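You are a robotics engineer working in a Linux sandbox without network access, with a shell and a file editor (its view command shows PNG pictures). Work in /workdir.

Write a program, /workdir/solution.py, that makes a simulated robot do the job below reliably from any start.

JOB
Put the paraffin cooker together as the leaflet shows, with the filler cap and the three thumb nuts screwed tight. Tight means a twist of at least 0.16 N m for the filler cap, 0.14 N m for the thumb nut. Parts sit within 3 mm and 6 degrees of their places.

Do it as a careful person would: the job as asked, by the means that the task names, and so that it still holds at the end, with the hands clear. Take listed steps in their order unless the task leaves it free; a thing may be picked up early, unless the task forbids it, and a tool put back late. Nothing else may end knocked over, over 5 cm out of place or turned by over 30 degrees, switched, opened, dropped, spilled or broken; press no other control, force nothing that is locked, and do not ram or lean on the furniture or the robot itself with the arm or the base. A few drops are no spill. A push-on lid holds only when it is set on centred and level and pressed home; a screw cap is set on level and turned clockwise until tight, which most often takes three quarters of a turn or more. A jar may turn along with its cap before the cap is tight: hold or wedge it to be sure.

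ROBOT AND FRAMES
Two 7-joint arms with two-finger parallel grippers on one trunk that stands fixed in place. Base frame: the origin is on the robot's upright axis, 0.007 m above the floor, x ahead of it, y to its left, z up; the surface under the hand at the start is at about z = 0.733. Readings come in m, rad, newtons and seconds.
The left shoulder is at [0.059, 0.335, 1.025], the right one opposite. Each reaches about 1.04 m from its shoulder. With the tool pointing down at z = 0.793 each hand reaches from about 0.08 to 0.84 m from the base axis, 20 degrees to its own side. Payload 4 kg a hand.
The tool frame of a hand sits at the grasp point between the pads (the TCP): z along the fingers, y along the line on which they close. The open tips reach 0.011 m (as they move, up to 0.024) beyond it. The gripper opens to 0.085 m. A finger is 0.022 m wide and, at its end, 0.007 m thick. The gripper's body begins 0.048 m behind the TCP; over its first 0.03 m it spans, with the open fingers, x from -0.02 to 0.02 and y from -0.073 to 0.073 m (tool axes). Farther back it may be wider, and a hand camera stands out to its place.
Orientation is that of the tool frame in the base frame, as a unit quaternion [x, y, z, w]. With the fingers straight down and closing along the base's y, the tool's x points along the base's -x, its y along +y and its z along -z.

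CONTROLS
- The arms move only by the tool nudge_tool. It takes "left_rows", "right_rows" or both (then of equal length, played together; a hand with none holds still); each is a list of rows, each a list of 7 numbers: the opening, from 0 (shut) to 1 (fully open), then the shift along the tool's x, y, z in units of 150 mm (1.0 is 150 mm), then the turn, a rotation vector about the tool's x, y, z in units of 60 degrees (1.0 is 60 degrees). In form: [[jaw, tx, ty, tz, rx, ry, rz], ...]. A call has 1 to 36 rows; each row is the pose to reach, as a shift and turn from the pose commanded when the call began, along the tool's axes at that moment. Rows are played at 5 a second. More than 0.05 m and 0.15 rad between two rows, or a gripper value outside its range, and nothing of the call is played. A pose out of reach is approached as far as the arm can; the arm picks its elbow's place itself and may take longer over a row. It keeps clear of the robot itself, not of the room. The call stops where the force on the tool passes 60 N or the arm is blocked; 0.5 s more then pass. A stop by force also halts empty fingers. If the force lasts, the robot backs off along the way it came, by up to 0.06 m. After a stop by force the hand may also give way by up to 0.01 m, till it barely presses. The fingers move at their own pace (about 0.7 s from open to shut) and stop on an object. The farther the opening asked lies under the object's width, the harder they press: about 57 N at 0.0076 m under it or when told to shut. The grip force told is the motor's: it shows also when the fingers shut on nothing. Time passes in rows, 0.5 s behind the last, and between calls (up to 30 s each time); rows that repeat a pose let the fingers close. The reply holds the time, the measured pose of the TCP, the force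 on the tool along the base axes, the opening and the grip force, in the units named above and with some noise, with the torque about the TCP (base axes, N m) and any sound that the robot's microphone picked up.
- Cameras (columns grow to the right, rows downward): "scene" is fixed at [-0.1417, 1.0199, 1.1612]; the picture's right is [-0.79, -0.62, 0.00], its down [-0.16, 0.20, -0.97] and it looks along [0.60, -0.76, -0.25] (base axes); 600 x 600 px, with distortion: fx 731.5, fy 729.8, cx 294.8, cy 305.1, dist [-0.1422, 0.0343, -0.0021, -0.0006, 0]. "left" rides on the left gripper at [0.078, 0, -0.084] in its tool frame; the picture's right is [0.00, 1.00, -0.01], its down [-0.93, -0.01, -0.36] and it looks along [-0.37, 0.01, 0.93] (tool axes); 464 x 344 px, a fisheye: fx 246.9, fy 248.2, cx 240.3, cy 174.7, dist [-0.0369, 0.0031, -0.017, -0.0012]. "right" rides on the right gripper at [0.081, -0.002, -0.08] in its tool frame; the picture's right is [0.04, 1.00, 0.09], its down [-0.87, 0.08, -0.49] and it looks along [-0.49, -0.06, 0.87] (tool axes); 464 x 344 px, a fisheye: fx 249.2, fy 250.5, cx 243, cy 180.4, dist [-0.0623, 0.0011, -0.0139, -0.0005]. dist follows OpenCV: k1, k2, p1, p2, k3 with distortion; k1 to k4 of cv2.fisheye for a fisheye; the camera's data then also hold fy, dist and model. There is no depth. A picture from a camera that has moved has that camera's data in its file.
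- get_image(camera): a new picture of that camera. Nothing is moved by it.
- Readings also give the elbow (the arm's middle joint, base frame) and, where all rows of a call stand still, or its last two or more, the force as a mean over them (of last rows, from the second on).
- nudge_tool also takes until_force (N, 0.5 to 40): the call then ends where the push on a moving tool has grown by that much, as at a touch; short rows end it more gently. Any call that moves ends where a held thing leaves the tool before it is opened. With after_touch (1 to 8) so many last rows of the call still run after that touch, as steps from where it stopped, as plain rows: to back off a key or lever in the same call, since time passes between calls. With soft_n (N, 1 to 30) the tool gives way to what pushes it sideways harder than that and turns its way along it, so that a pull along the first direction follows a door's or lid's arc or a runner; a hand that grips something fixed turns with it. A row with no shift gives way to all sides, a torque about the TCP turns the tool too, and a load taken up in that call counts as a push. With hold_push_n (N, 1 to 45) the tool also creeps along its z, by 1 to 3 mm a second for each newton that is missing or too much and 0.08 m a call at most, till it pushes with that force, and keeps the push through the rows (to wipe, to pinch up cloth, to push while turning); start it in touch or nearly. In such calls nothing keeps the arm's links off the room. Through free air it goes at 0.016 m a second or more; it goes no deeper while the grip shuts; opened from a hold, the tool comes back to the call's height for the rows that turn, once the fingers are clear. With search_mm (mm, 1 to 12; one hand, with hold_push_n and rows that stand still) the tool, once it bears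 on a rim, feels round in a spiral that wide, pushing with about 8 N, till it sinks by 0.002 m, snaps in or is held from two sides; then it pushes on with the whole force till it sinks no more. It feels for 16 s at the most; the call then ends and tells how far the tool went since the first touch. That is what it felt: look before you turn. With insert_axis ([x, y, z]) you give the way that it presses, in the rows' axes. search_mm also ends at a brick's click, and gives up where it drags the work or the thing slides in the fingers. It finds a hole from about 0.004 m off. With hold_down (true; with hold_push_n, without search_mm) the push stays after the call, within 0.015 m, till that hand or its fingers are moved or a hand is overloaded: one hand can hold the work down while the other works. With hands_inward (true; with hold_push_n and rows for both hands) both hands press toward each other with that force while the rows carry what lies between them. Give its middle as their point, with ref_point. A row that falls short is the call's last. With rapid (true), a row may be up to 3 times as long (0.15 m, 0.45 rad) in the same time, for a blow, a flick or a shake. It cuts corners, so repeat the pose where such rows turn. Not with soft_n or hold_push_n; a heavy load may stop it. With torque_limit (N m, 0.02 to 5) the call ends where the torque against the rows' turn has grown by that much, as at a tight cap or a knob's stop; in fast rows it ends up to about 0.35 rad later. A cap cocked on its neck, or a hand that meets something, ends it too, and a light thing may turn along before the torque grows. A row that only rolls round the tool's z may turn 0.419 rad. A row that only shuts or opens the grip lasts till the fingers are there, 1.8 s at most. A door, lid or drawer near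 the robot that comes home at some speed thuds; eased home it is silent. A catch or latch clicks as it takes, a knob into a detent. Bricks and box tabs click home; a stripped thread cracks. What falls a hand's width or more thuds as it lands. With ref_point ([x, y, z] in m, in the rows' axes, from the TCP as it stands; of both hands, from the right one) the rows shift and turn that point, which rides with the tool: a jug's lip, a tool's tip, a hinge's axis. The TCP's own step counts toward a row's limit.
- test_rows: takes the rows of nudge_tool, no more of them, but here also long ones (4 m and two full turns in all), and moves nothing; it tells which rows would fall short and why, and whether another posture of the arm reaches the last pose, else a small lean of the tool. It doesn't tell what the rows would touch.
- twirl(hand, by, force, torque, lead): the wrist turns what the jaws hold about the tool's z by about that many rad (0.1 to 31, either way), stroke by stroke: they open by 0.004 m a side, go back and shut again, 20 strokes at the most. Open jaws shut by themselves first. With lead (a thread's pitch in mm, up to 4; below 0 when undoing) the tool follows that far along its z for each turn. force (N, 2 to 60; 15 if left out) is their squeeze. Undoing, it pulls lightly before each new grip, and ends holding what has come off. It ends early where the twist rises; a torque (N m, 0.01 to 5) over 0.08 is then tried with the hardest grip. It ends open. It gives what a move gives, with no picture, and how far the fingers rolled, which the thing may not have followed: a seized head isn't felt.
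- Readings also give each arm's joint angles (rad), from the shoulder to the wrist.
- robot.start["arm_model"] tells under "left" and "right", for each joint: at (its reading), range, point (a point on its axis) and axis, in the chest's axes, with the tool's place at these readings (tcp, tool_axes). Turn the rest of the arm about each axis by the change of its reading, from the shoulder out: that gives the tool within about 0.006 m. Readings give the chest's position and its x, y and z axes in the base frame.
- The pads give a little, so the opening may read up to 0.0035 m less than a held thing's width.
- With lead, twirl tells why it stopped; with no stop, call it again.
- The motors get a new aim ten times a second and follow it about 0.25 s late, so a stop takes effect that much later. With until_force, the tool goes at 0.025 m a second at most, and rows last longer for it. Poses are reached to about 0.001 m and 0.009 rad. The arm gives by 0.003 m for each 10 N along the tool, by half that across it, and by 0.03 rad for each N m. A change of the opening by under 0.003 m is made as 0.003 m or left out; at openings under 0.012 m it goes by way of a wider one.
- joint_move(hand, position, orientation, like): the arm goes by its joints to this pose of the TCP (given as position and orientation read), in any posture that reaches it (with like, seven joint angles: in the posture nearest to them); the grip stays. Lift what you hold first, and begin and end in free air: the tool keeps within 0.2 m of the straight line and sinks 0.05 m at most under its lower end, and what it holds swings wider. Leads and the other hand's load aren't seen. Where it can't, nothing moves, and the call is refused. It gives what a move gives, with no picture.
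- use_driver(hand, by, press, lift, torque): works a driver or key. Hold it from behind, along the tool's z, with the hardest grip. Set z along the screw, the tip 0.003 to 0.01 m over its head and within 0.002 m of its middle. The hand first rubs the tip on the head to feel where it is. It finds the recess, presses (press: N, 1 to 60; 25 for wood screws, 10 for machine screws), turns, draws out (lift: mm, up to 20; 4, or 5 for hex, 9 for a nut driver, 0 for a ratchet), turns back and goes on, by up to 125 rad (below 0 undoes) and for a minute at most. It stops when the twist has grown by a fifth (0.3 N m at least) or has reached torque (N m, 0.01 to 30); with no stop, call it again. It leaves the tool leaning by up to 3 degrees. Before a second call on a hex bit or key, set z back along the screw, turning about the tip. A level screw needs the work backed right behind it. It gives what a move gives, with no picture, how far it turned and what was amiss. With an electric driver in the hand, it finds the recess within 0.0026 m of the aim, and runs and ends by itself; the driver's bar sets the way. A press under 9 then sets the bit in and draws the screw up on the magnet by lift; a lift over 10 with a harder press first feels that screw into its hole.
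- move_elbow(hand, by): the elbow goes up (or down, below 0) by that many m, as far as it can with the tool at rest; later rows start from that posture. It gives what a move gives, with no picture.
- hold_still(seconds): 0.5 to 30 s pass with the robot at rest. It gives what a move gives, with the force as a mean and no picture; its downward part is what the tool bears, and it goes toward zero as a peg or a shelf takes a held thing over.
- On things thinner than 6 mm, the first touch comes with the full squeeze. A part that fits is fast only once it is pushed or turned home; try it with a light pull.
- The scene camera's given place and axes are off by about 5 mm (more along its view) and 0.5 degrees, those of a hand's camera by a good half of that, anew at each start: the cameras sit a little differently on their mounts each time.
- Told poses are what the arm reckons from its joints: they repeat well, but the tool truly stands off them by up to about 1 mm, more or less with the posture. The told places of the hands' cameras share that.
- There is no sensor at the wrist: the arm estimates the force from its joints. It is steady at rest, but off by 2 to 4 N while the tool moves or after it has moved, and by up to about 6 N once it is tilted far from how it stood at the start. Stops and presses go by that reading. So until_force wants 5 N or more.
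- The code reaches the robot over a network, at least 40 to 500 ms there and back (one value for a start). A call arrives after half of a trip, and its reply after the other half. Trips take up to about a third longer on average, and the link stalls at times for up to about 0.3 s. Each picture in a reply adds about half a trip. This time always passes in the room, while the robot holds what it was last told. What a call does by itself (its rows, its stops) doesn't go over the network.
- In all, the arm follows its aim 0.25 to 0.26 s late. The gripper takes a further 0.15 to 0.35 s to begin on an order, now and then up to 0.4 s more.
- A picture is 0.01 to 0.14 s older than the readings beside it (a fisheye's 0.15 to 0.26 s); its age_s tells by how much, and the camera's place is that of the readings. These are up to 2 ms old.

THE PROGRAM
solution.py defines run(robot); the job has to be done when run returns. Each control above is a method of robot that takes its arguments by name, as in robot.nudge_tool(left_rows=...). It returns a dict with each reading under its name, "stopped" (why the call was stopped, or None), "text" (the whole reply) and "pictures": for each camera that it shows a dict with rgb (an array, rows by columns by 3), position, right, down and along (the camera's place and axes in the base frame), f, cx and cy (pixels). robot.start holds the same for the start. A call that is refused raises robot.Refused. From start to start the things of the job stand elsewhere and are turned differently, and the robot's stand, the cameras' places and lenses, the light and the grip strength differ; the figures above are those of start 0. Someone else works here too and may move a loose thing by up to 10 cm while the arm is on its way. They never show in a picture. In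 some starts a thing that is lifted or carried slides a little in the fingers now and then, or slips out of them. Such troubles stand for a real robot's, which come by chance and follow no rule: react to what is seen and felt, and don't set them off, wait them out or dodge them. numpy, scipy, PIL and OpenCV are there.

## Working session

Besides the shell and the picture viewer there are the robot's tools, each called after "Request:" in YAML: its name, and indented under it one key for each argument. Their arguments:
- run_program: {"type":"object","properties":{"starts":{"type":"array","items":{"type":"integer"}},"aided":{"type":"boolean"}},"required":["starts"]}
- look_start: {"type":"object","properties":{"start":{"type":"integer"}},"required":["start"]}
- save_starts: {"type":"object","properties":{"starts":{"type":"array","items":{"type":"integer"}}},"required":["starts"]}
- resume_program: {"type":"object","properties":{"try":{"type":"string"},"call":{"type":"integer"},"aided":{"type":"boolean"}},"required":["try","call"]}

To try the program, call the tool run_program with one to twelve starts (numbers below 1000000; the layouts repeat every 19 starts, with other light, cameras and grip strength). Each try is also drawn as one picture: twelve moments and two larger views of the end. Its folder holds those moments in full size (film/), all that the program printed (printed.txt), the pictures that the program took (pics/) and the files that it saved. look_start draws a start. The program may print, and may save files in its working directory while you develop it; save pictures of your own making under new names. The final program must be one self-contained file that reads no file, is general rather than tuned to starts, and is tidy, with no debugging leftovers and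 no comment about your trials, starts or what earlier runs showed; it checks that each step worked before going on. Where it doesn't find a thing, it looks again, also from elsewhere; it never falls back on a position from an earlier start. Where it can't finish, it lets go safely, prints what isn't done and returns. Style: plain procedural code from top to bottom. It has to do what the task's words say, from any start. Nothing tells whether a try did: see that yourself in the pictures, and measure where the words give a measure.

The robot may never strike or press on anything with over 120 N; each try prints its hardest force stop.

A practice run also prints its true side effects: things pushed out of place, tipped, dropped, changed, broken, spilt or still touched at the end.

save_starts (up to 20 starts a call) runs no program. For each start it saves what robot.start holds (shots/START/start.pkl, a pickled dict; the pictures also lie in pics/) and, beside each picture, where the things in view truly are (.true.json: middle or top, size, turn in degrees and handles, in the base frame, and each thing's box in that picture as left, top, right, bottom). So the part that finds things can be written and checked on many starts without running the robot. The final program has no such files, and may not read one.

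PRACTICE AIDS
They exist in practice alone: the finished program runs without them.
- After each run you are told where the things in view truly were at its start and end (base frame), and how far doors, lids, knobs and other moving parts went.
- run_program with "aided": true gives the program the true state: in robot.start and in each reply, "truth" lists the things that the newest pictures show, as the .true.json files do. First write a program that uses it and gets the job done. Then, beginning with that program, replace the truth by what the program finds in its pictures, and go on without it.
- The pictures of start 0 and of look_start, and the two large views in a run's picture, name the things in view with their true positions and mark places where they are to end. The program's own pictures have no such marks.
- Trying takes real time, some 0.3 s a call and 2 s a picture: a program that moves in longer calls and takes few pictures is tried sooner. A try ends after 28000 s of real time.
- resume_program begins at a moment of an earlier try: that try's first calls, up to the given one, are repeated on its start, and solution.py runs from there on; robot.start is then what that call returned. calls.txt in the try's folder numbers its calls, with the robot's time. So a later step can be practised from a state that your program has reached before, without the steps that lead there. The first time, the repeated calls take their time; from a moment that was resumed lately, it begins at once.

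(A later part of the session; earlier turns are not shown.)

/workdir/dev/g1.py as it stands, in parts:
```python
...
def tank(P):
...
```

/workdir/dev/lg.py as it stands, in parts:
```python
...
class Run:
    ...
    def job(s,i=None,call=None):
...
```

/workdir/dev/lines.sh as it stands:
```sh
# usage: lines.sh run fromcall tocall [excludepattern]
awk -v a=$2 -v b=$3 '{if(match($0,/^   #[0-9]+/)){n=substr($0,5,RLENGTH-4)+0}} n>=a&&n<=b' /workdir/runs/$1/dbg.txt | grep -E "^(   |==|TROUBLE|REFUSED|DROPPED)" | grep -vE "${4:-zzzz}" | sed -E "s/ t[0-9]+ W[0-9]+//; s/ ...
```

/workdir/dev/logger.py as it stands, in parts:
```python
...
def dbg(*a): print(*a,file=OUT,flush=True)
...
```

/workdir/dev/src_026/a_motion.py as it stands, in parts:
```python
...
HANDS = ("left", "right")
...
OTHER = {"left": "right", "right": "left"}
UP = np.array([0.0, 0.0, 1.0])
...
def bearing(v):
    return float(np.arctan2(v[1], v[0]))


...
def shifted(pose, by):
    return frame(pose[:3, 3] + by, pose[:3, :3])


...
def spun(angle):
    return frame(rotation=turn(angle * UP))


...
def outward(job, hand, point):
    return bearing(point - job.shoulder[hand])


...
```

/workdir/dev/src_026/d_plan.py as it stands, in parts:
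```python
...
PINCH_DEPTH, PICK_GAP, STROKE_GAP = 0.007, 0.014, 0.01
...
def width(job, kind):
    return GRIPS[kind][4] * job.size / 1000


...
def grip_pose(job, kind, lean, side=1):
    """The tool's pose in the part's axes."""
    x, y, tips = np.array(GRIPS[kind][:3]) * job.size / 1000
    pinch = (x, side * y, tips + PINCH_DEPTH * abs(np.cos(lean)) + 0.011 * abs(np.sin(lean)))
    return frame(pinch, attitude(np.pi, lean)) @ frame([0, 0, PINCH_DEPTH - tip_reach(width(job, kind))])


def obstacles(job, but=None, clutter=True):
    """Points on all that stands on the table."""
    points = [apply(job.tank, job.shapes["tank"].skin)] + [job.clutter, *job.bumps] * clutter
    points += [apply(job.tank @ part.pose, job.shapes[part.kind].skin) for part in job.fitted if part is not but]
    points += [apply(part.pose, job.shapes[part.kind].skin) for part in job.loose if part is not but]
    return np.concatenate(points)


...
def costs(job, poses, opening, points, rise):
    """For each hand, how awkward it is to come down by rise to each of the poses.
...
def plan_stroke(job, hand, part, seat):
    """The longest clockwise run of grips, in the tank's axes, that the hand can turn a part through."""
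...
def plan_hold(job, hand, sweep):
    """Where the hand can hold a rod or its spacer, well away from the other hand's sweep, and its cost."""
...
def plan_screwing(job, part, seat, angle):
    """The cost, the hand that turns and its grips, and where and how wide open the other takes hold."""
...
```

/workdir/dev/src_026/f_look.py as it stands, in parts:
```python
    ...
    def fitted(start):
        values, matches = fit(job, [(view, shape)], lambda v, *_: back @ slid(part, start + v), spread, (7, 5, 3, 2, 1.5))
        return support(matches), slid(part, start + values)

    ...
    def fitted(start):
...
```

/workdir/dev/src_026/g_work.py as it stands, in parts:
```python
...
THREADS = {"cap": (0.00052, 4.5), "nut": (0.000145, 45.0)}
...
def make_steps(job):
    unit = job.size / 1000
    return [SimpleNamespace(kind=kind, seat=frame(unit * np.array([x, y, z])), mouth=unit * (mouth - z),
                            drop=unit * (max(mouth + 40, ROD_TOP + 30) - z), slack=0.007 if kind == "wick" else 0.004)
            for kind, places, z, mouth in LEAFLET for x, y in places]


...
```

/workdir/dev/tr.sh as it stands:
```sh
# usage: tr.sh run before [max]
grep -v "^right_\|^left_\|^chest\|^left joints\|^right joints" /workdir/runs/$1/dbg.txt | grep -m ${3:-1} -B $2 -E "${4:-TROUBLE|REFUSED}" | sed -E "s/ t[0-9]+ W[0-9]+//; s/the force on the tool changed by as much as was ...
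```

Request:
run_program:
  starts: [134,136,138,142,144,146,170,162,152,156,167,168]
  aided: false

```text
start 134: the program ran to its end; ended at 2055 s after 916 calls; force stops 0; side effects: none; picture: runs/026_start134/film.png
truly, at the start (base frame, m): paraffin cooker tank middle [0.543, -0.066, 0.836], turned 163.0 degrees; wick middle [0.306, -0.111, 0.77], turned 169.0 degrees; wick middle [0.38, -0.145, 0.77], turned 2.0 degrees; wick middle [0.544, -0.349, 0.77], turned 155.0 degrees; wick middle [0.298, -0.198, 0.77], turned -21.0 degrees; wick middle [0.459, -0.517, 0.77], turned 67.0 degrees; wick middle [0.505, -0.567, 0.77], turned -135.0 degrees; narrow burner sleeve middle [0.459, -0.298, 0.791], turned -68.0 degrees; wide burner sleeve middle [0.629, -0.561, 0.791], turned -24.0 degrees; cooker chimney middle [0.706, -0.343, 0.792], turned 88.0 degrees; flame spreader middle [0.461, -0.392, 0.762], turned 23.0 degrees; pot stand middle [0.698, 0.188, 0.764], turned 153.0 degrees; spacer middle [0.363, 0.235, 0.806], turned 63.0 degrees; spacer middle [0.362, 0.194, 0.806], turned 125.0 degrees; spacer middle [0.374, 0.149, 0.806], turned -169.0 degrees; filler cap middle [0.643, -0.452, 0.757], turned 58.0 degrees
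truly, at the end (base frame, m): paraffin cooker tank middle [0.543, -0.066, 0.836], turned 159.0 degrees; narrow burner sleeve middle [0.543, -0.066, 0.852], turned -68.0 degrees; wide burner sleeve middle [0.543, -0.066, 0.852], turned 16.0 degrees; cooker chimney middle [0.543, -0.066, 0.853], turned 147.0 degrees; flame spreader middle [0.543, -0.066, 0.898], turned 63.0 degrees; pot stand middle [0.542, -0.069, 0.914], turned 159.0 degrees; spacer middle [0.63, -0.052, 0.855], turned 21.0 degrees; spacer middle [0.512, -0.149, 0.855], turned 83.0 degrees; spacer middle [0.487, 0.002, 0.855], turned -161.0 degrees; filler cap middle [0.573, 0.015, 0.818], turned -35.0 degrees; thumb nut middle [0.63, -0.051, 0.915], turned -45.0 degrees; thumb nut middle [0.487, 0.002, 0.915], turned -93.0 degrees; thumb nut middle [0.512, -0.148, 0.915], turned -159.0 degrees; wick rack middle [0.339, -0.367, 0.762], turned -72.0 degrees

start 136: the program ran to its end; ended at 1972 s after 977 calls; force stops 0; side effects: none; picture: runs/026_start136/film.png
truly, at the start (base frame, m): paraffin cooker tank middle [0.681, -0.063, 0.828], turned -110.0 degrees; wick middle [0.429, -0.576, 0.765], turned 4.0 degrees; wick middle [0.522, -0.352, 0.765], turned 16.0 degrees; wick middle [0.523, -0.079, 0.765], turned 57.0 degrees; wick middle [0.476, -0.16, 0.765], turned 65.0 degrees; wick middle [0.557, -0.245, 0.765], turned -58.0 degrees; wick middle [0.416, -0.342, 0.765], turned 138.0 degrees; narrow burner sleeve middle [0.623, -0.267, 0.785], turned -167.0 degrees; wide burner sleeve middle [0.829, -0.336, 0.785], turned 123.0 degrees; cooker chimney middle [0.616, -0.522, 0.787], turned 108.0 degrees; flame spreader middle [0.51, -0.544, 0.758], turned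 -122.0 degrees; pot stand middle [0.8, 0.247, 0.759], turned -17.0 degrees; spacer middle [0.556, 0.287, 0.8], turned -123.0 degrees; spacer middle [0.536, 0.267, 0.8], turned 152.0 degrees; spacer middle [0.547, 0.236, 0.8], turned -23.0 degrees; filler cap middle [0.582, -0.349, 0.753], turned 157.0 degrees
truly, at the end (base frame, m): paraffin cooker tank middle [0.676, -0.066, 0.828], turned -137.0 degrees; wick middle [0.668, -0.03, 0.826], turned 49.0 degrees; wick middle [0.649, -0.091, 0.826], turned 7.0 degrees; wick middle [0.641, -0.055, 0.826], turned -15.0 degrees; wick middle [0.703, -0.041, 0.826], turned -119.0 degrees; narrow burner sleeve middle [0.677, -0.065, 0.843], turned -155.0 degrees; wide burner sleeve middle [0.677, -0.065, 0.843], turned 176.0 degrees; cooker chimney middle [0.676, -0.065, 0.845], turned 120.0 degrees; flame spreader middle [0.677, -0.065, 0.888], turned -78.0 degrees; pot stand middle [0.678, -0.063, 0.903], turned -17.0 degrees; spacer middle [0.701, 0.015, 0.847], turned -129.0 degrees; spacer middle [0.734, -0.127, 0.847], turned 84.0 degrees; spacer middle [0.594, -0.084, 0.847], turned 39.0 degrees; filler cap middle [0.62, -0.005, 0.811], turned -25.0 degrees; thumb nut middle [0.701, 0.015, 0.904], turned -2.0 degrees; thumb nut middle [0.734, -0.128, 0.904], turned -27.0 degrees

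start 138: the program ran to its end; ended at 2690 s after 1273 calls; force stops 0; side effects: none; picture: runs/026_start138/film.png
truly, at the start (base frame, m): paraffin cooker tank middle [0.669, 0.074, 0.827], turned -94.0 degrees; wick middle [0.818, 0.036, 0.764], turned -28.0 degrees; wick middle [0.623, -0.34, 0.764], turned -70.0 degrees; wick middle [0.579, -0.317, 0.764], turned 59.0 degrees; wick middle [0.695, -0.12, 0.764], turned 76.0 degrees; wick middle [0.469, 0.016, 0.764], turned 170.0 degrees; wick middle [0.471, -0.243, 0.764], turned 11.0 degrees; narrow burner sleeve middle [0.625, -0.066, 0.784], turned -2.0 degrees; wide burner sleeve middle [0.805, -0.099, 0.784], turned 166.0 degrees; cooker chimney middle [0.898, -0.318, 0.786], turned -167.0 degrees; flame spreader middle [0.643, -0.235, 0.756], turned 35.0 degrees; pot stand middle [0.683, 0.306, 0.758], turned 180.0 degrees; spacer middle [0.475, 0.48, 0.799], turned 142.0 degrees; spacer middle [0.486, 0.435, 0.799], turned 17.0 degrees; spacer middle [0.483, 0.376, 0.799], turned 174.0 degrees; filler cap middle [0.617, -0.144, 0.752], turned 61.0 degrees
truly, at the end (base frame, m): paraffin cooker tank middle [0.672, 0.076, 0.827], turned -36.0 degrees; wick middle [0.642, 0.097, 0.825], turned 167.0 degrees; wick middle [0.701, 0.055, 0.825], turned 161.0 degrees; wick middle [0.668, 0.04, 0.825], turned -135.0 degrees; narrow burner sleeve middle [0.672, 0.076, 0.842], turned 53.0 degrees; wide burner sleeve middle [0.672, 0.076, 0.842], turned -160.0 degrees; cooker chimney middle [0.671, 0.075, 0.844], turned -152.0 degrees; flame spreader middle [0.671, 0.076, 0.887], turned 10.0 degrees; pot stand middle [0.669, 0.076, 0.902], turned 84.0 degrees; spacer middle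 [0.722, 0.145, 0.846], turned -156.0 degrees; spacer middle [0.706, -0.002, 0.846], turned -81.0 degrees; spacer middle [0.587, 0.084, 0.846], turned 142.0 degrees; filler cap middle [0.624, 0.009, 0.81], turned -78.0 degrees; thumb nut middle [0.707, -0.001, 0.903], turned 6.0 degrees; thumb nut middle [0.721, 0.145, 0.903], turned 105.0 degrees; thumb nut middle [0.587, 0.084, 0.903], turned -24.0 degrees
Trouble: the wick slipped out of the fingers.
Trouble: no hand gets at the wick as it lay.
Trouble: the spacer slipped out of the fingers.

start 142: the program ran to its end; ended at 1678 s after 845 calls; force stops 0; side effects: none; picture: runs/026_start142/film.png
truly, at the start (base frame, m): paraffin cooker tank middle [0.472, -0.017, 0.821], turned -8.0 degrees; wick middle [0.295, -0.15, 0.754], turned -103.0 degrees; wick middle [0.3, -0.005, 0.754], turned -91.0 degrees; wick middle [0.462, -0.397, 0.754], turned -161.0 degrees; wick middle [0.555, -0.529, 0.754], turned 83.0 degrees; wick middle [0.477, -0.222, 0.754], turned -41.0 degrees; wick middle [0.297, -0.232, 0.754], turned 146.0 degrees; narrow burner sleeve middle [0.4, -0.551, 0.775], turned -169.0 degrees; wide burner sleeve middle [0.62, -0.446, 0.775], turned -13.0 degrees; cooker chimney middle [0.64, -0.232, 0.777], turned 86.0 degrees; flame spreader middle [0.502, -0.318, 0.746], turned -89.0 degrees; pot stand middle [0.551, 0.304, 0.747], turned 171.0 degrees; spacer middle [0.332, 0.324, 0.791], turned 10.0 degrees; spacer middle [0.316, 0.282, 0.791], turned -51.0 degrees; spacer middle [0.348, 0.23, 0.791], turned -173.0 degrees; filler cap middle [0.416, -0.218, 0.741], turned -14.0 degrees
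truly, at the end (base frame, m): paraffin cooker tank middle [0.47, -0.012, 0.821], turned -10.0 degrees; narrow burner sleeve middle [0.47, -0.013, 0.837], turned -119.0 degrees; wide burner sleeve middle [0.47, -0.012, 0.837], turned 17.0 degrees; cooker chimney middle [0.471, -0.013, 0.839], turned 116.0 degrees; flame spreader middle [0.47, -0.012, 0.884], turned -50.0 degrees; pot stand middle [0.468, -0.013, 0.901], turned 110.0 degrees; spacer middle [0.487, 0.076, 0.841], turned -100.0 degrees; spacer middle [0.385, -0.043, 0.841], turned -57.0 degrees; spacer middle [0.539, -0.071, 0.841], turned 96.0 degrees; filler cap middle [0.455, -0.099, 0.803], turned -116.0 degrees; thumb nut middle [0.386, -0.043, 0.902], turned -30.0 degrees; thumb nut middle [0.486, 0.076, 0.902], turned -161.0 degrees; thumb nut middle [0.539, -0.07, 0.902], turned 51.0 degrees; wick rack middle [0.361, -0.315, 0.758], turned -87.0 degrees

start 144: the program ran to its end; ended at 2121 s after 968 calls; force stops 0; side effects: none; picture: runs/026_start144/film.png
truly, at the start (base frame, m): paraffin cooker tank middle [0.575, 0.194, 0.825], turned 24.0 degrees; wick middle [0.445, 0.013, 0.758], turned -140.0 degrees; wick middle [0.513, 0.01, 0.758], turned -101.0 degrees; wick middle [0.493, 0.044, 0.758], turned -158.0 degrees; wick middle [0.398, -0.239, 0.744], turned -171.0 degrees; wick middle [0.459, -0.059, 0.758], turned 134.0 degrees; wick middle [0.61, -0.259, 0.758], turned 94.0 degrees; narrow burner sleeve middle [0.64, -0.033, 0.779], turned 46.0 degrees; wide burner sleeve middle [0.765, 0.056, 0.779], turned 76.0 degrees; cooker chimney middle [0.7, -0.132, 0.781], turned -72.0 degrees; flame spreader middle [0.385, 0.189, 0.75], turned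 -177.0 degrees; pot stand middle [0.553, 0.497, 0.752], turned -103.0 degrees; spacer middle [0.302, 0.527, 0.795], turned 30.0 degrees; spacer middle [0.317, 0.478, 0.795], turned 157.0 degrees; spacer middle [0.327, 0.445, 0.795], turned 136.0 degrees; thumb nut middle [0.294, 0.328, 0.745], turned 12.0 degrees
truly, at the end (base frame, m): paraffin cooker tank middle [0.568, 0.194, 0.825], turned 15.0 degrees; narrow burner sleeve middle [0.568, 0.194, 0.841], turned 42.0 degrees; wide burner sleeve middle [0.568, 0.193, 0.841], turned 92.0 degrees; cooker chimney middle [0.567, 0.195, 0.842], turned -75.0 degrees; flame spreader middle [0.568, 0.194, 0.888], turned -161.0 degrees; pot stand middle [0.57, 0.193, 0.904], turned -105.0 degrees; spacer middle [0.654, 0.17, 0.844], turned -85.0 degrees; spacer middle [0.545, 0.28, 0.844], turned 22.0 degrees; spacer middle [0.504, 0.13, 0.844], turned 137.0 degrees; filler cap middle [0.591, 0.11, 0.807], turned 41.0 degrees; thumb nut middle [0.505, 0.13, 0.905], turned -102.0 degrees; thumb nut middle [0.654, 0.171, 0.905], turned -106.0 degrees; thumb nut middle [0.544, 0.28, 0.905], turned 112.0 degrees; peg board middle [0.337, 0.439, 0.754], turned -71.0 degrees
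Trouble: the nut is no longer where it was.

start 146: the program ran to its end; ended at 2720 s after 1163 calls; force stops 0; side effects: none; picture: runs/026_start146/film.png
truly, at the start (base frame, m): paraffin cooker tank middle [0.668, 0.031, 0.822], turned 78.0 degrees; wick middle [0.612, -0.089, 0.758], turned 80.0 degrees; wick middle [0.46, -0.209, 0.758], turned 131.0 degrees; wick middle [0.564, -0.286, 0.758], turned 151.0 degrees; wick middle [0.518, 0.059, 0.758], turned -115.0 degrees; wick middle [0.455, -0.277, 0.758], turned 108.0 degrees; wick middle [0.456, -0.392, 0.758], turned 12.0 degrees; narrow burner sleeve middle [0.523, -0.384, 0.779], turned 53.0 degrees; wide burner sleeve middle [0.646, -0.358, 0.779], turned -32.0 degrees; cooker chimney middle [0.845, -0.187, 0.78], turned 27.0 degrees; flame spreader middle [0.714, -0.185, 0.75], turned 71.0 degrees; pot stand middle [0.823, 0.338, 0.752], turned -114.0 degrees; spacer middle [0.568, 0.418, 0.793], turned -60.0 degrees; spacer middle [0.558, 0.383, 0.793], turned -63.0 degrees; spacer middle [0.581, 0.329, 0.793], turned -99.0 degrees; filler cap middle [0.642, -0.187, 0.745], turned -57.0 degrees
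truly, at the end (base frame, m): paraffin cooker tank middle [0.668, 0.035, 0.822], turned 77.0 degrees; narrow burner sleeve middle [0.668, 0.036, 0.838], turned 28.0 degrees; wide burner sleeve middle [0.667, 0.036, 0.838], turned -36.0 degrees; cooker chimney middle [0.667, 0.035, 0.84], turned 65.0 degrees; flame spreader middle [0.668, 0.036, 0.884], turned 128.0 degrees; pot stand middle [0.669, 0.032, 0.9], turned -163.0 degrees; spacer middle [0.584, 0.055, 0.842], turned -136.0 degrees; spacer middle [0.693, -0.048, 0.842], turned -58.0 degrees; spacer middle [0.727, 0.099, 0.842], turned -24.0 degrees; filler cap middle [0.75, 0.016, 0.805], turned 58.0 degrees; thumb nut middle [0.693, -0.048, 0.901], turned 56.0 degrees; thumb nut middle [0.583, 0.055, 0.901], turned 26.0 degrees; thumb nut middle [0.727, 0.098, 0.901], turned 122.0 degrees
Trouble: the narrow sleeve is no longer where it was.
Trouble: the chimney slipped out of the fingers.

start 170: the program ran to its end; ended at 2246 s after 1146 calls; force stops 0; side effects: none; picture: runs/026_start170/film.png
truly, at the start (base frame, m): paraffin cooker tank middle [0.465, 0.171, 0.826], turned 109.0 degrees; wick middle [0.299, 0.367, 0.763], turned 110.0 degrees; wick middle [0.541, -0.289, 0.763], turned -54.0 degrees; wick middle [0.639, -0.081, 0.763], turned 7.0 degrees; wick middle [0.545, -0.165, 0.763], turned 26.0 degrees; wick middle [0.74, -0.15, 0.763], turned 8.0 degrees; wick middle [0.601, -0.194, 0.763], turned 66.0 degrees; narrow burner sleeve middle [0.484, 0.02, 0.783], turned -88.0 degrees; wide burner sleeve middle [0.767, -0.061, 0.783], turned -158.0 degrees; cooker chimney middle [0.73, 0.119, 0.784], turned -76.0 degrees; flame spreader middle [0.563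, -0.001, 0.755], turned 43.0 degrees; pot stand middle [0.495, 0.551, 0.757], turned 15.0 degrees; spacer middle [0.317, 0.529, 0.797], turned -125.0 degrees; spacer middle [0.315, 0.493, 0.797], turned 129.0 degrees; spacer middle [0.332, 0.466, 0.797], turned -101.0 degrees; filler cap middle [0.654, -0.155, 0.751], turned 169.0 degrees
truly, at the end (base frame, m): paraffin cooker tank middle [0.465, 0.173, 0.826], turned 108.0 degrees; narrow burner sleeve middle [0.464, 0.173, 0.841], turned -80.0 degrees; wide burner sleeve middle [0.464, 0.173, 0.841], turned -119.0 degrees; cooker chimney middle [0.465, 0.173, 0.842], turned -13.0 degrees; flame spreader middle [0.465, 0.173, 0.885], turned 41.0 degrees; pot stand middle [0.466, 0.175, 0.9], turned -12.0 degrees; spacer middle [0.483, 0.255, 0.844], turned -147.0 degrees; spacer middle [0.527, 0.116, 0.844], turned 44.0 degrees; spacer middle [0.385, 0.147, 0.844], turned -52.0 degrees; filler cap middle [0.543, 0.198, 0.809], turned 12.0 degrees; thumb nut middle [0.527, 0.117, 0.901], turned -31.0 degrees; thumb nut middle [0.482, 0.255, 0.901], turned 86.0 degrees; thumb nut middle [0.385, 0.146, 0.901], turned 156.0 degrees; peg board middle [0.344, 0.425, 0.759], turned -73.0 degrees
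Trouble: the wick slipped out of the fingers.
Trouble: the nut slipped out of the fingers.

start 162: the program ran to its end; ended at 1817 s after 876 calls; force stops 0; side effects: none; picture: runs/026_start162/film.png
truly, at the start (base frame, m): paraffin cooker tank middle [0.431, 0.076, 0.817], turned -4.0 degrees; wick middle [0.476, -0.06, 0.754], turned -22.0 degrees; wick middle [0.667, -0.046, 0.754], turned 165.0 degrees; wick middle [0.699, -0.231, 0.754], turned -32.0 degrees; wick middle [0.486, -0.162, 0.754], turned 127.0 degrees; wick middle [0.612, 0.071, 0.754], turned -33.0 degrees; wick middle [0.497, -0.291, 0.754], turned 16.0 degrees; narrow burner sleeve middle [0.719, -0.09, 0.774], turned 173.0 degrees; wide burner sleeve middle [0.908, -0.111, 0.774], turned -173.0 degrees; cooker chimney middle [0.736, 0.065, 0.775], turned -92.0 degrees; flame spreader middle [0.576, -0.293, 0.746], turned 70.0 degrees; pot stand middle [0.59, 0.33, 0.748], turned 84.0 degrees; spacer middle [0.425, 0.441, 0.789], turned 46.0 degrees; spacer middle [0.392, 0.436, 0.789], turned -52.0 degrees; spacer middle [0.398, 0.377, 0.789], turned 87.0 degrees; filler cap middle [0.622, -0.063, 0.742], turned -53.0 degrees
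truly, at the end (base frame, m): paraffin cooker tank middle [0.43, 0.077, 0.817], turned -9.0 degrees; narrow burner sleeve middle [0.43, 0.078, 0.832], turned 114.0 degrees; wide burner sleeve middle [0.43, 0.077, 0.832], turned -159.0 degrees; cooker chimney middle [0.43, 0.076, 0.834], turned -60.0 degrees; flame spreader middle [0.43, 0.077, 0.877], turned 121.0 degrees; pot stand middle [0.431, 0.08, 0.892], turned -9.0 degrees; spacer middle [0.444, 0.16, 0.835], turned -37.0 degrees; spacer middle [0.351, 0.048, 0.835], turned -71.0 degrees; spacer middle [0.495, 0.023, 0.835], turned 39.0 degrees; filler cap middle [0.417, -0.004, 0.8], turned 166.0 degrees; thumb nut middle [0.495, 0.023, 0.893], turned 45.0 degrees; thumb nut middle [0.444, 0.16, 0.893], turned -19.0 degrees; thumb nut middle [0.351, 0.047, 0.893], turned -143.0 degrees; peg board middle [0.396, 0.373, 0.75], turned -102.0 degrees

start 152: the program ran to its end; ended at 1772 s after 912 calls; force stops 0; side effects: none; picture: runs/026_start152/film.png
truly, at the start (base frame, m): paraffin cooker tank middle [0.644, 0.046, 0.814], turned 7.0 degrees; wick middle [0.64, -0.202, 0.752], turned -90.0 degrees; wick middle [0.626, -0.405, 0.752], turned 96.0 degrees; wick middle [0.573, -0.392, 0.752], turned -31.0 degrees; wick middle [0.61, -0.171, 0.752], turned -165.0 degrees; wick middle [0.422, -0.112, 0.752], turned 111.0 degrees; wick middle [0.658, -0.331, 0.752], turned 21.0 degrees; narrow burner sleeve middle [0.48, -0.101, 0.772], turned -88.0 degrees; wide burner sleeve middle [0.878, -0.129, 0.772], turned 108.0 degrees; cooker chimney middle [0.757, -0.386, 0.774], turned -166.0 degrees; flame spreader middle [0.616, -0.25, 0.745], turned -117.0 degrees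; pot stand middle [0.607, 0.298, 0.746], turned 171.0 degrees; spacer middle [0.42, 0.342, 0.787], turned -1.0 degrees; spacer middle [0.424, 0.284, 0.787], turned 26.0 degrees; spacer middle [0.459, 0.254, 0.787], turned 61.0 degrees; filler cap middle [0.466, -0.026, 0.74], turned -142.0 degrees
truly, at the end (base frame, m): paraffin cooker tank middle [0.64, 0.051, 0.814], turned 5.0 degrees; narrow burner sleeve middle [0.64, 0.051, 0.83], turned -63.0 degrees; wide burner sleeve middle [0.639, 0.052, 0.83], turned 72.0 degrees; cooker chimney middle [0.64, 0.051, 0.831], turned -119.0 degrees; flame spreader middle [0.64, 0.052, 0.873], turned -82.0 degrees; pot stand middle [0.637, 0.05, 0.889], turned 125.0 degrees; spacer middle [0.715, 0.016, 0.833], turned 43.0 degrees; spacer middle [0.571, 0.004, 0.833], turned 52.0 degrees; spacer middle [0.633, 0.134, 0.833], turned 26.0 degrees; filler cap middle [0.646, -0.03, 0.798], turned -168.0 degrees; thumb nut middle [0.633, 0.134, 0.89], turned -7.0 degrees; thumb nut middle [0.715, 0.016, 0.89], turned 109.0 degrees; thumb nut middle [0.571, 0.004, 0.89], turned 147.0 degrees

start 156: the program ran to its end; ended at 3667 s after 1586 calls; force stops 0; side effects: none; picture: runs/026_start156/film.png
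truly, at the start (base frame, m): paraffin cooker tank middle [0.708, 0.06, 0.817], turned -89.0 degrees; wick middle [0.704, -0.244, 0.752], turned 96.0 degrees; wick middle [0.65, -0.21, 0.752], turned 118.0 degrees; wick middle [0.488, 0.129, 0.752], turned -73.0 degrees; wick middle [0.687, -0.067, 0.752], turned 72.0 degrees; wick middle [0.631, -0.119, 0.752], turned -18.0 degrees; wick middle [0.634, -0.274, 0.752], turned 98.0 degrees; narrow burner sleeve middle [0.537, 0.029, 0.773], turned 96.0 degrees; wide burner sleeve middle [0.818, -0.163, 0.773], turned 127.0 degrees; cooker chimney middle [0.826, -0.392, 0.774], turned -137.0 degrees; flame spreader middle [0.703, -0.356, 0.744], turned -143.0 degrees; pot stand middle [0.648, 0.466, 0.746], turned -156.0 degrees; spacer middle [0.5, 0.408, 0.788], turned -129.0 degrees; spacer middle [0.5, 0.371, 0.788], turned -33.0 degrees; spacer middle [0.509, 0.316, 0.788], turned -118.0 degrees; filler cap middle [0.684, -0.162, 0.739], turned -59.0 degrees
truly, at the end (base frame, m): paraffin cooker tank middle [0.709, 0.074, 0.817], turned -10.0 degrees; wick middle [0.746, 0.067, 0.815], turned 15.0 degrees; wick middle [0.684, 0.045, 0.815], turned -43.0 degrees; narrow burner sleeve middle [0.708, 0.075, 0.833], turned 116.0 degrees; wide burner sleeve middle [0.709, 0.075, 0.833], turned 148.0 degrees; cooker chimney middle [0.708, 0.074, 0.835], turned -116.0 degrees; flame spreader middle [0.708, 0.075, 0.879], turned -165.0 degrees; pot stand middle [0.706, 0.073, 0.895], turned 110.0 degrees; spacer middle [0.626, 0.044, 0.837], turned -132.0 degrees; spacer middle [0.724, 0.161, 0.836], turned -179.0 degrees; spacer middle [0.775, 0.018, 0.836], turned 141.0 degrees; filler cap middle [0.694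, -0.01, 0.8], turned -121.0 degrees; thumb nut middle [0.627, 0.044, 0.897], turned -128.0 degrees; thumb nut middle [0.724, 0.16, 0.896], turned 155.0 degrees; thumb nut middle [0.776, 0.018, 0.896], turned 77.0 degrees
Trouble: the wick slipped out of the fingers.
Trouble: the wick slipped out of the fingers.
Trouble: the nut is not screwed home.

start 167: the program ran to its end; ended at 1974 s after 955 calls; force stops 0; side effects: none; picture: runs/026_start167/film.png
truly, at the start (base frame, m): paraffin cooker tank middle [0.611, -0.024, 0.826], turned -91.0 degrees; wick middle [0.553, -0.351, 0.762], turned -170.0 degrees; wick middle [0.488, -0.327, 0.762], turned -90.0 degrees; wick middle [0.442, -0.321, 0.762], turned -31.0 degrees; wick middle [0.658, -0.345, 0.762], turned -110.0 degrees; wick middle [0.519, -0.335, 0.762], turned 104.0 degrees; wick middle [0.386, -0.075, 0.762], turned -141.0 degrees; narrow burner sleeve middle [0.498, -0.217, 0.783], turned -55.0 degrees; wide burner sleeve middle [0.635, -0.413, 0.783], turned -96.0 degrees; cooker chimney middle [0.621, -0.262, 0.784], turned 85.0 degrees; flame spreader middle [0.386, -0.476, 0.755], turned 166.0 degrees; pot stand middle [0.718, 0.324, 0.756], turned 4.0 degrees; spacer middle [0.534, 0.366, 0.798], turned -42.0 degrees; spacer middle [0.528, 0.334, 0.798], turned 48.0 degrees; spacer middle [0.503, 0.318, 0.798], turned -81.0 degrees; filler cap middle [0.738, -0.334, 0.75], turned 93.0 degrees
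truly, at the end (base frame, m): paraffin cooker tank middle [0.609, -0.022, 0.826], turned -91.0 degrees; wick middle [0.609, -0.06, 0.824], turned -60.0 degrees; wick middle [0.61, 0.015, 0.824], turned -11.0 degrees; wick middle [0.577, -0.003, 0.824], turned 29.0 degrees; wick middle [0.577, -0.041, 0.824], turned -122.0 degrees; narrow burner sleeve middle [0.609, -0.022, 0.842], turned -16.0 degrees; wide burner sleeve middle [0.609, -0.022, 0.842], turned -96.0 degrees; cooker chimney middle [0.609, -0.023, 0.844], turned 104.0 degrees; flame spreader middle [0.609, -0.022, 0.888], turned -144.0 degrees; pot stand middle [0.608, -0.02, 0.903], turned 30.0 degrees; spacer middle [0.567, 0.053, 0.845], turned -73.0 degrees; spacer middle [0.696, -0.023, 0.845], turned -33.0 degrees; spacer middle [0.565, -0.097, 0.845], turned 158.0 degrees; filler cap middle [0.525, -0.021, 0.809], turned -105.0 degrees; thumb nut middle [0.565, -0.096, 0.904], turned -73.0 degrees; thumb nut middle [0.695, -0.023, 0.904], turned 129.0 degrees

start 168: the program ran to its end; ended at 1949 s after 898 calls; force stops 0; side effects: none; picture: runs/026_start168/film.png
truly, at the start (base frame, m): paraffin cooker tank middle [0.66, 0.018, 0.83], turned -12.0 degrees; wick middle [0.51, 0.077, 0.763], turned 77.0 degrees; wick middle [0.503, -0.041, 0.763], turned -162.0 degrees; wick middle [0.605, -0.262, 0.763], turned -33.0 degrees; wick middle [0.683, -0.367, 0.763], turned -178.0 degrees; wick middle [0.73, -0.277, 0.763], turned -75.0 degrees; wick middle [0.697, -0.405, 0.763], turned 14.0 degrees; narrow burner sleeve middle [0.829, 0.071, 0.784], turned -155.0 degrees; wide burner sleeve middle [0.783, -0.385, 0.784], turned -84.0 degrees; cooker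 chimney middle [0.865, -0.088, 0.786], turned 91.0 degrees; flame spreader middle [0.645, -0.153, 0.755], turned -5.0 degrees; pot stand middle [0.725, 0.42, 0.756], turned -9.0 degrees; spacer middle [0.535, 0.42, 0.8], turned -63.0 degrees; spacer middle [0.525, 0.376, 0.8], turned 45.0 degrees; spacer middle [0.502, 0.334, 0.8], turned -64.0 degrees; filler cap middle [0.844, -0.235, 0.75], turned -161.0 degrees
truly, at the end (base frame, m): paraffin cooker tank middle [0.66, 0.022, 0.83], turned -73.0 degrees; wick middle [0.671, -0.016, 0.828], turned -6.0 degrees; wick middle [0.649, 0.059, 0.828], turned 159.0 degrees; wick middle [0.634, -0.007, 0.828], turned -77.0 degrees; wick middle [0.622, 0.03, 0.828], turned -39.0 degrees; narrow burner sleeve middle [0.66, 0.021, 0.846], turned 112.0 degrees; wide burner sleeve middle [0.66, 0.022, 0.846], turned -126.0 degrees; cooker chimney middle [0.66, 0.022, 0.848], turned 28.0 degrees; flame spreader middle [0.661, 0.022, 0.893], turned -88.0 degrees; pot stand middle [0.662, 0.023, 0.91], turned -73.0 degrees; spacer middle [0.595, 0.083, 0.85], turned -136.0 degrees; spacer middle [0.746, 0.048, 0.85], turned -158.0 degrees; spacer middle [0.64, -0.065, 0.85], turned 130.0 degrees; filler cap middle [0.576, -0.004, 0.812], turned 22.0 degrees; thumb nut middle [0.746, 0.048, 0.911], turned -160.0 degrees; thumb nut middle [0.64, -0.066, 0.911], turned 140.0 degrees
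```

```bash
cd /workdir/dev; grep -E "^== screw|look_at_seat (nut|spacer|stand)|TROUBLE in screw" /workdir/runs/026_start156/dbg.txt | cut -c1-140; sh tr.sh 026_start156 32 1 "not screwed home" | grep -E "screw/persist.*(torque|held)" | cut -c1-200
```

```text
== screw 118 51 cap cap
   look_at_seat spacer [271, 272] [-0.9 -0.8 -1.4 0.2 -0.6 0] 0.63 [0.55, 0.65] [63, 73]
   look_at_seat spacer [280, 281] [0.4 0.1 -1.1 0.5 0 0] 0.64 [0.62, 0.61] [77, 75]
   look_at_seat spacer [289, 290] [-0.1 -0.8 -0.5 -0.3 0.2 0] 0.67 [0.75, 0.55] [72, 76]
   look_at_seat stand [298, 299] [-0.1 -0.3 -0.4 0.1 -0.2 0] 0.70 [0.69, 0.71] [628, 668]
   look_at_seat nut [307, 308] [0.2 0.2 -2.4 -0.1 -0.2 0] 0.71 [0.71, 0.67] [86, 84]
== screw 873 309 nut nut
   look_at_seat nut [313, 314] [0.4 0.2 -1.0 -0.4 -0.2 0] 0.73 [0.76, 0.65] [85, 84]
   look_at_seat nut [322, 323] [0.6 -1.2 -2.9 -0.1 0.2 0] 0.69 [0.71, 0.63] [93, 93]
== screw 1042 324 nut nut
   look_at_seat nut [328, 329] [0.1 -0.9 -1.4 -0.6 -0.4 0] 0.73 [0.75, 0.68] [87, 89]
   look_at_seat nut [337, 338] [0.3 -0.6 -1.8 -0.3 0.5 0] 0.68 [0.71, 0.6] [95, 93]
== screw 1165 339 nut nut
   look_at_seat nut [343, 344] [0.4 -0.3 2.6 0 0.9 0] 0.68 [0.6, 0.71] [81, 88]
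TROUBLE in screw the nut is not screwed home
== screw 1412 384 nut nut
   look_at_seat nut [388, 389] [0.8 0.2 0.3 0.3 0.9 0] 0.68 [0.6, 0.71] [84, 86]
```

View /workdir/runs/026_start156/film.png

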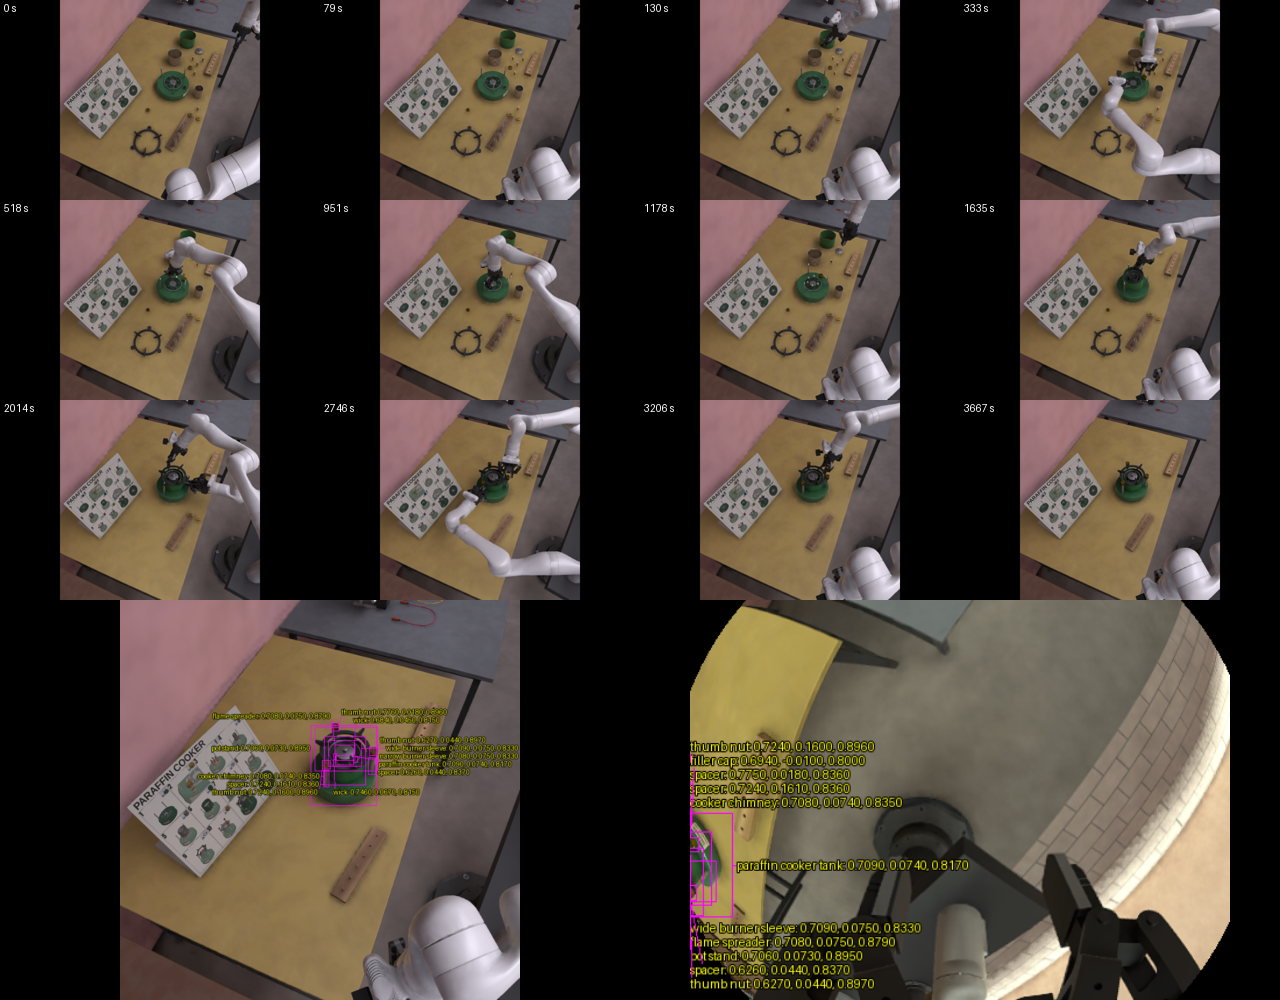

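```bash
cd /workdir/dev; sh lines.sh 026_start156 1165 1198 "set_jaw/screw|see_tank|swing|travel" | cut -c1-235 | head -28; echo ...; sh lines.sh 026_start156 1555 1578 "set_jaw/screw|see_tank|swing|travel" | cut -c1-235
```

```text
 #1168 reach_cooker/screw l p [0.7212,0.2398,0.8538] F [2.4,1.6,-2.5] w 0.0284 e [-0.3 -0.3 -0.2] 
 #1170 reach_cooker/screw l p [0.724,0.173,0.8355] F [3.2,1.6,-2.6] w 0.0284 e [0.3 0.2 0.3] 
 #1171 set_jaw/close_on l p [0.7239,0.173,0.8356] F [4.0,1.6,-2.2] w 0.014 e [-0.1 0. 0.1] 
 #1174 reach_cooker/screw r p [0.6178,0.0512,0.9457] F [0.8,-1.4,2.6] w 0.0336 e [-0.1 -0.7 0. ] 
 #1176 reach_cooker/screw r p [0.6178,0.0522,0.9206] F [0.6,-2.4,0.3] w 0.0336 e [-0.2 0.5 -0.1] 
 #1177 set_jaw/close_on r p [0.6179,0.0519,0.9207] F [0.5,-3.0,1.1] w 0.0224 e [ 0.1 -0.3 0.1] 
 #1178 screw/persist r p [0.6152,0.055,0.9205] F [2.3,-4.8,-1.1] w 0.0224 e [ 0.1 -0.8 -0.2] 
 #1180 screw/persist r p [0.6185,0.0515,0.9209] F [0.5,-1.1,1.8] w 0.0332 e [ 0.5 -0.2 0.2] 
 #1181 set_jaw/close_on r p [0.6181,0.0518,0.9208] F [0.0,-1.9,1.5] w 0.0232 e [-0.4 0.3 -0.1] 
 #1182 screw/persist r p [0.6153,0.055,0.9204] F [0.7,-5.3,-0.2] w 0.0232 e [ 0.2 -0.8 -0.3] 
 #1184 screw/persist r p [0.6184,0.0511,0.9205] F [-0.1,0.1,1.6] w 0.0328 e [ 0.4 -0.6 -0.2] 
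 #1185 set_jaw/close_on r p [0.6182,0.0514,0.9205] F [-0.1,0.4,1.9] w 0.0228 e [-0.2 0.3 0. ] 
 #1186 screw/persist r p [0.6151,0.0555,0.9203] F [0.5,-5.6,-2.2] w 0.0228 e [-0. -0.3 -0.4] 
 #1188 screw/persist r p [0.6189,0.0511,0.9199] F [0.1,-1.6,-1.4] w 0.0332 e [ 0.9 -0.6 -0.8] 
 #1189 set_jaw/close_on r p [0.6187,0.0512,0.9211] F [-0.2,-2.2,0.3] w 0.022 e [-0.2 0.1 1.2] 
 #1190 screw/persist r p [0.6161,0.0539,0.9208] F [1.6,-3.3,3.4] w 0.022 e [ 1. -1.9 0.1] 
 #1192 screw/persist r p [0.6179,0.0508,0.9212] F [-0.9,-2.3,0.3] w 0.0324 e [-0.1 -0.9 0.5] 
 #1193 set_jaw/close_on r p [0.6182,0.0508,0.9209] F [0.3,-2.5,0.7] w 0.0232 e [ 0.3 0. -0.3] 
 #1194 screw/persist r p [0.6157,0.0552,0.9205] F [2.3,-4.7,0.2] w 0.0232 e [ 0.6 -0.6 -0.2] 
 #1196 screw/persist r p [0.618,0.0513,0.9216] F [-0.3,-1.4,-0.1] w 0.0328 e [ 0. -0.4 0.9] 
 #1197 set_jaw/close_on r p [0.6182,0.0514,0.9215] F [1.4,-1.7,2.3] w 0.0228 e [ 0.2 0.1 -0.1] 
 #1198 screw/persist r p [0.6166,0.0534,0.9212] F [2.0,-3.9,1.1] w 0.0228 e [ 1.5 -2.4 0.5] 
...
 #1556 screw/persist r p [0.6193,0.0494,0.9218] F [-0.5,-3.1,-1.5] w 0.0332 e [-3.5 4. 0.8] 
 #1557 screw/persist r p [0.6228,0.045,0.9208] F [-1.2,-2.9,0.1] w 0.0332 e [ 0. -0.4 -0.2] 
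 #1558 set_jaw/close_on r p [0.6241,0.0455,0.9216] F [1.9,-1.5,-0.7] w 0.0232 e [1.3 0.5 0.8] 
 #1559 screw/persist r p [0.6217,0.0458,0.9208] F [3.6,-4.4,1.0] w 0.0232 e [ 1.8 -3.6 -0.2] 
 #1561 screw/persist r p [0.6183,0.049,0.9209] F [-1.0,-0.6,0.1] w 0.0328 e [-4.5 3.6 -0.1] 
 #1562 screw/persist r p [0.6234,0.0455,0.9211] F [-1.1,-2.5,-0.7] w 0.0328 e [0.6 0.1 0.1] 
 #1563 set_jaw/close_on r p [0.6245,0.0458,0.921] F [1.1,-1.1,-1.2] w 0.0232 e [ 1.1 0.3 -0.1] 
 #1564 screw/persist r p [0.6214,0.0457,0.9206] F [3.1,-5.1,-0.2] w 0.0232 e [ 1.5 -3.7 -0.4] 
 #1566 screw/persist r p [0.6187,0.0481,0.9207] F [-1.2,-2.2,0.1] w 0.0328 e [-4.1 2.7 -0.3] 
 #1567 screw/persist r p [0.6222,0.0455,0.9211] F [-1.1,-1.2,-0.4] w 0.0328 e [-0.6 0.1 0.1] 
 #1568 set_jaw/close_on r p [0.6243,0.0461,0.9217] F [2.1,-0.3,1.5] w 0.0228 e [2.1 0.6 0.6] 
 #1569 screw/persist r p [0.6212,0.0458,0.9213] F [3.5,-5.3,-0.1] w 0.0228 e [ 1.3 -3.6 0.3] 
 #1571 screw/persist r p [0.6191,0.049,0.9205] F [-1.9,-2.5,-0.6] w 0.0332 e [-3.7 3.6 -0.5] 
 #1572 screw/persist r p [0.6224,0.0455,0.9216] F [-1.2,-2.8,-1.2] w 0.0332 e [-0.4 0.1 0.6] 
 #1573 rise/screw r p [0.6224,0.0457,0.9507] F [-1.4,-3.0,-0.4] w 0.0332 e [ 0. 0.2 -0.9] 
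 #1575 screw/persist l p [0.7184,0.2399,0.8544] F [1.4,1.5,-3.0] w 0.028 e [0.1 0.1 0.2] 
```

```bash
cd /workdir/dev; cat > sc.py <<'E'
import sys,glob,re
for d in sorted(sum((glob.glob('/workdir/runs/'+a+'*') for a in sys.argv[1:]),[])):
    out=[]; cur=None; prev=''
    for l in open(d+'/dbg.txt'):
        if l.startswith('== screw'): cur=[l.split()[-1],'','']; out.append(cur)
        elif l.startswith('== fit_part'): cur=None
        elif cur and l.startswith('   #'):
            if 'screw/persist' in l and 'close_on' in prev: cur[1]+='T' if 'torque' in l else 'L' if 'left the tool' in l else 's' if 'SHORT' in l else '.'
            prev=l
        elif cur and 'look_at_seat' in l and '[' in l: cur[2]=l.split('] [')[1].split()[2]
    print(d[-12:],' | '.join('%s %s z%s'%(k,re.sub(r'\.{3,}',lambda m:str(len(m.group())),s),z) for k,s,z in out))
E
python sc.py 025 026; cat > q9.py <<'E'
from lg import *
import inspect as I,re
R=Run('026_start156'); job=R.job(call=1165)
part=job.fitted[-1]; step=make_steps(job)[len(job.fitted)-1]
lead, needed = THREADS[part.kind]
for up in (0,0.0015):
  seat = shifted(step.seat, (up-job.size * lead * needed) * UP)
  for h in HANDS:
    s=plan_stroke(job,h,part,seat); print(up,h,len(s),np.arccos(-s[0][2,2]*.99999).round(2) if s else '',plan_hold(job,OTHER[h],job.tank@(s[::3]+s[-1:]))[0] if s else '')
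    first = outward(job, h, (job.tank @ seat)[:3, 3]) - bearing(-job.tank[:3, 0])
    grips = [shifted(seat, 0.0015 * UP) @ spun(first + spin) @ grip_pose(job, part.kind, 0) for spin in np.arange(2.2, -2.25, -0.2)]
    print(costs(job, job.tank @ grips, width(job, part.kind) + STROKE_GAP, obstacles(job,part), 0.04)[HANDS.index(h)].round(1))
E
python q9.py
```

```text
025_start133 cap 3TTTT z-1.9 | nut 5T.TTTT z-0.6 | nut 7TTTT z-0.2 | nut 17TTT z-0.5
025_start135 cap 3TTT z-2.3 | nut 8TTTT z-0.8 | nut 6TT.TTTT z-0.3 | nut 8TTTT z-0.4
025_start137 cap  z | cap ..TTTT z-0.9 | nut 19TTTT z-0.4 | nut 21TTT z-0.2 | nut 7TTTT z0.1
025_start139 cap 12TTT z-1.4 | nut 8TTTT z-0.4 | nut 8TTTT z-0.6 | nut 13TTT z-0.5
025_start140 cap 3TTTT z-1.4 | nut 9TTTT z-0.2 | nut 9TTTT z0.1 | nut 36LTTL z | nut TTT z-0.2
0 left 45 0.0 inf
[2.4 2.2 2.  1.9 1.8 1.7 1.6 1.5 1.5 1.4 1.4 1.4 1.4 1.4 1.5 1.5 1.6 1.7 1.8 1.9 2.  2.2 2.4]
0 right 27 0.15 3.934153791097672
[inf inf inf inf inf inf inf inf inf inf inf inf inf inf inf inf inf inf inf inf inf inf inf]
0.0015 left 45 0.0 inf
[2.1 1.9 1.8 1.6 1.5 1.4 1.3 1.3 1.2 1.2 1.1 1.1 1.1 1.2 1.2 1.3 1.3 1.4 1.5 1.6 1.8 1.9 2.1]
0.0015 right 27 0.15 3.9213624167575154
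[inf inf inf inf inf inf inf inf inf inf inf inf inf inf inf inf inf inf inf inf inf inf inf]Traceback (most recent call last):
  File "/workdir/dev/sc.py", line 10, in <module>
    elif cur and 'look_at_seat' in l and '[' in l: cur[2]=l.split('] [')[1].split()[2]
                                                          ~~~~~~~~~~~~~~^^^
IndexError: list index out of range
```

```bash
cd /workdir/dev; sed -i "s/elif cur and 'look_at_seat' in l and '\[' in l:/elif cur and l.startswith('   look_at_seat'):/" sc.py; python sc.py 025 026 | tail -19; sed -n '1178,1186p' /workdir/runs/026_start156/calls.txt; cat >> q9.py <<'E'
p=plan_screwing(job,part,shifted(step.seat, -job.size * lead * needed * UP),needed); print(p[0],p[1],len(p[2]))
E
python q9.py | tail -1; grep -E "^== turn_tank" /workdir/runs/026_start156/dbg.txt
```

```text
025_start141 cap 6TTT z-2.5 | nut 10TTT z-0.4 | nut 15TTTT z-0.4 | nut 10TTT z-0.6
025_start143 cap 3TTT z-1.7 | nut 9TTTT z-0.8 | nut 9TTT z-0.6 | nut 9TTTT z-0.4
025_start145 cap 3TTT z-2.2 | nut 8TTT z-0.5 | nut 12TTTT z-0.3 | nut 8TTTT z-0.3
025_start148 cap 3TTT z-2.1 | nut 9TTT z-0.2 | nut 15TTT z0.3 | nut 9TTT z-0.2
025_start149 cap 3TTT z-1.6 | nut 17TTTT z-0.5 | nut 7TTTT z-0.8 | nut 5T.TTTT z-0.2
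025_start150 cap 3TTTT z-1.8 | nut ..T9TTTT z-0.2 | nut 8TTTT z-0.4 | nut 8TTTT z-0.5
025_start151 cap 5TTT z-1.1
026_start134 cap 5TTT z-0.8 | nut 10TTT z-0.2 | nut 14TTTT z0 | nut 10TTT z-0.4
026_start136 cap 3TTTT z-2.1 | nut 7TTTT z-0.8 | nut 6T8TTT z-1.1 | nut 15TTTT z-0.8
026_start138 cap 8TTT z-2.3 | nut 17TTT z-0.7 | nut 12TTT z-0.9 | nut 7TTTT z-0.9
026_start142 cap 3TTTT z-1.9 | nut 7TTTT z-0.2 | nut 7TTTT z0.1 | nut 7TTTT z-0.4
026_start144 cap 5TTT z-1.6 | nut 8TTTT z-0.5 | nut 8TTTT z-0.4 | nut 8TTTT z-0.3
026_start146 cap 4T4TTT z-1.1 | nut T10T6TTT z-0.4 | nut .T7TTTTTT z-0.6 | nut 21TTT z0
026_start152 cap 6TTT z-1.6 | nut 18TTTT z-0.9 | nut 7TTTT z-1.2 | nut 7TTTT z-0.6
026_start156 cap .T..TTT z-1.1 | nut 23TTTT z-1.0 | nut 15TTT z-1.4 | nut 6T.s7s13 z2.6 | nut 30 z0.3
026_start162 cap ..T.TTTT z-1.6 | nut 9TTTT z-0.6 | nut 9TTTT z-0.2 | nut 9TTTT z-0.6
026_start167 cap 9TTT z-2.5 | nut 9TTT z-0.7 | nut 18TTT z-0.9 | nut 10TTTTT z-0.8
026_start168 cap 4TTT z-2.2 | nut 7TTT z-0.3 | nut 14TTTT z-0.4 | nut 7TTT z-0.2
026_start170 cap 5TTT z-1.6 | nut 10TTTT z-0.7 | nut 10TTTT z-0.3 | nut 10TTTT z-0.2
1178 2682.0 s nudge_tool
1179 2683.6 s nudge_tool
1180 2687.0 s nudge_tool
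1181 2689.0 s nudge_tool
1182 2692.2 s nudge_tool
1183 2693.8 s nudge_tool
1184 2697.0 s nudge_tool
1185 2698.8 s nudge_tool
1186 2702.4 s nudge_tool
5.855965784437725 right 27
== turn_tank 118 51 1.0471975511965976
== turn_tank 402 148 0.5235987755982988
```

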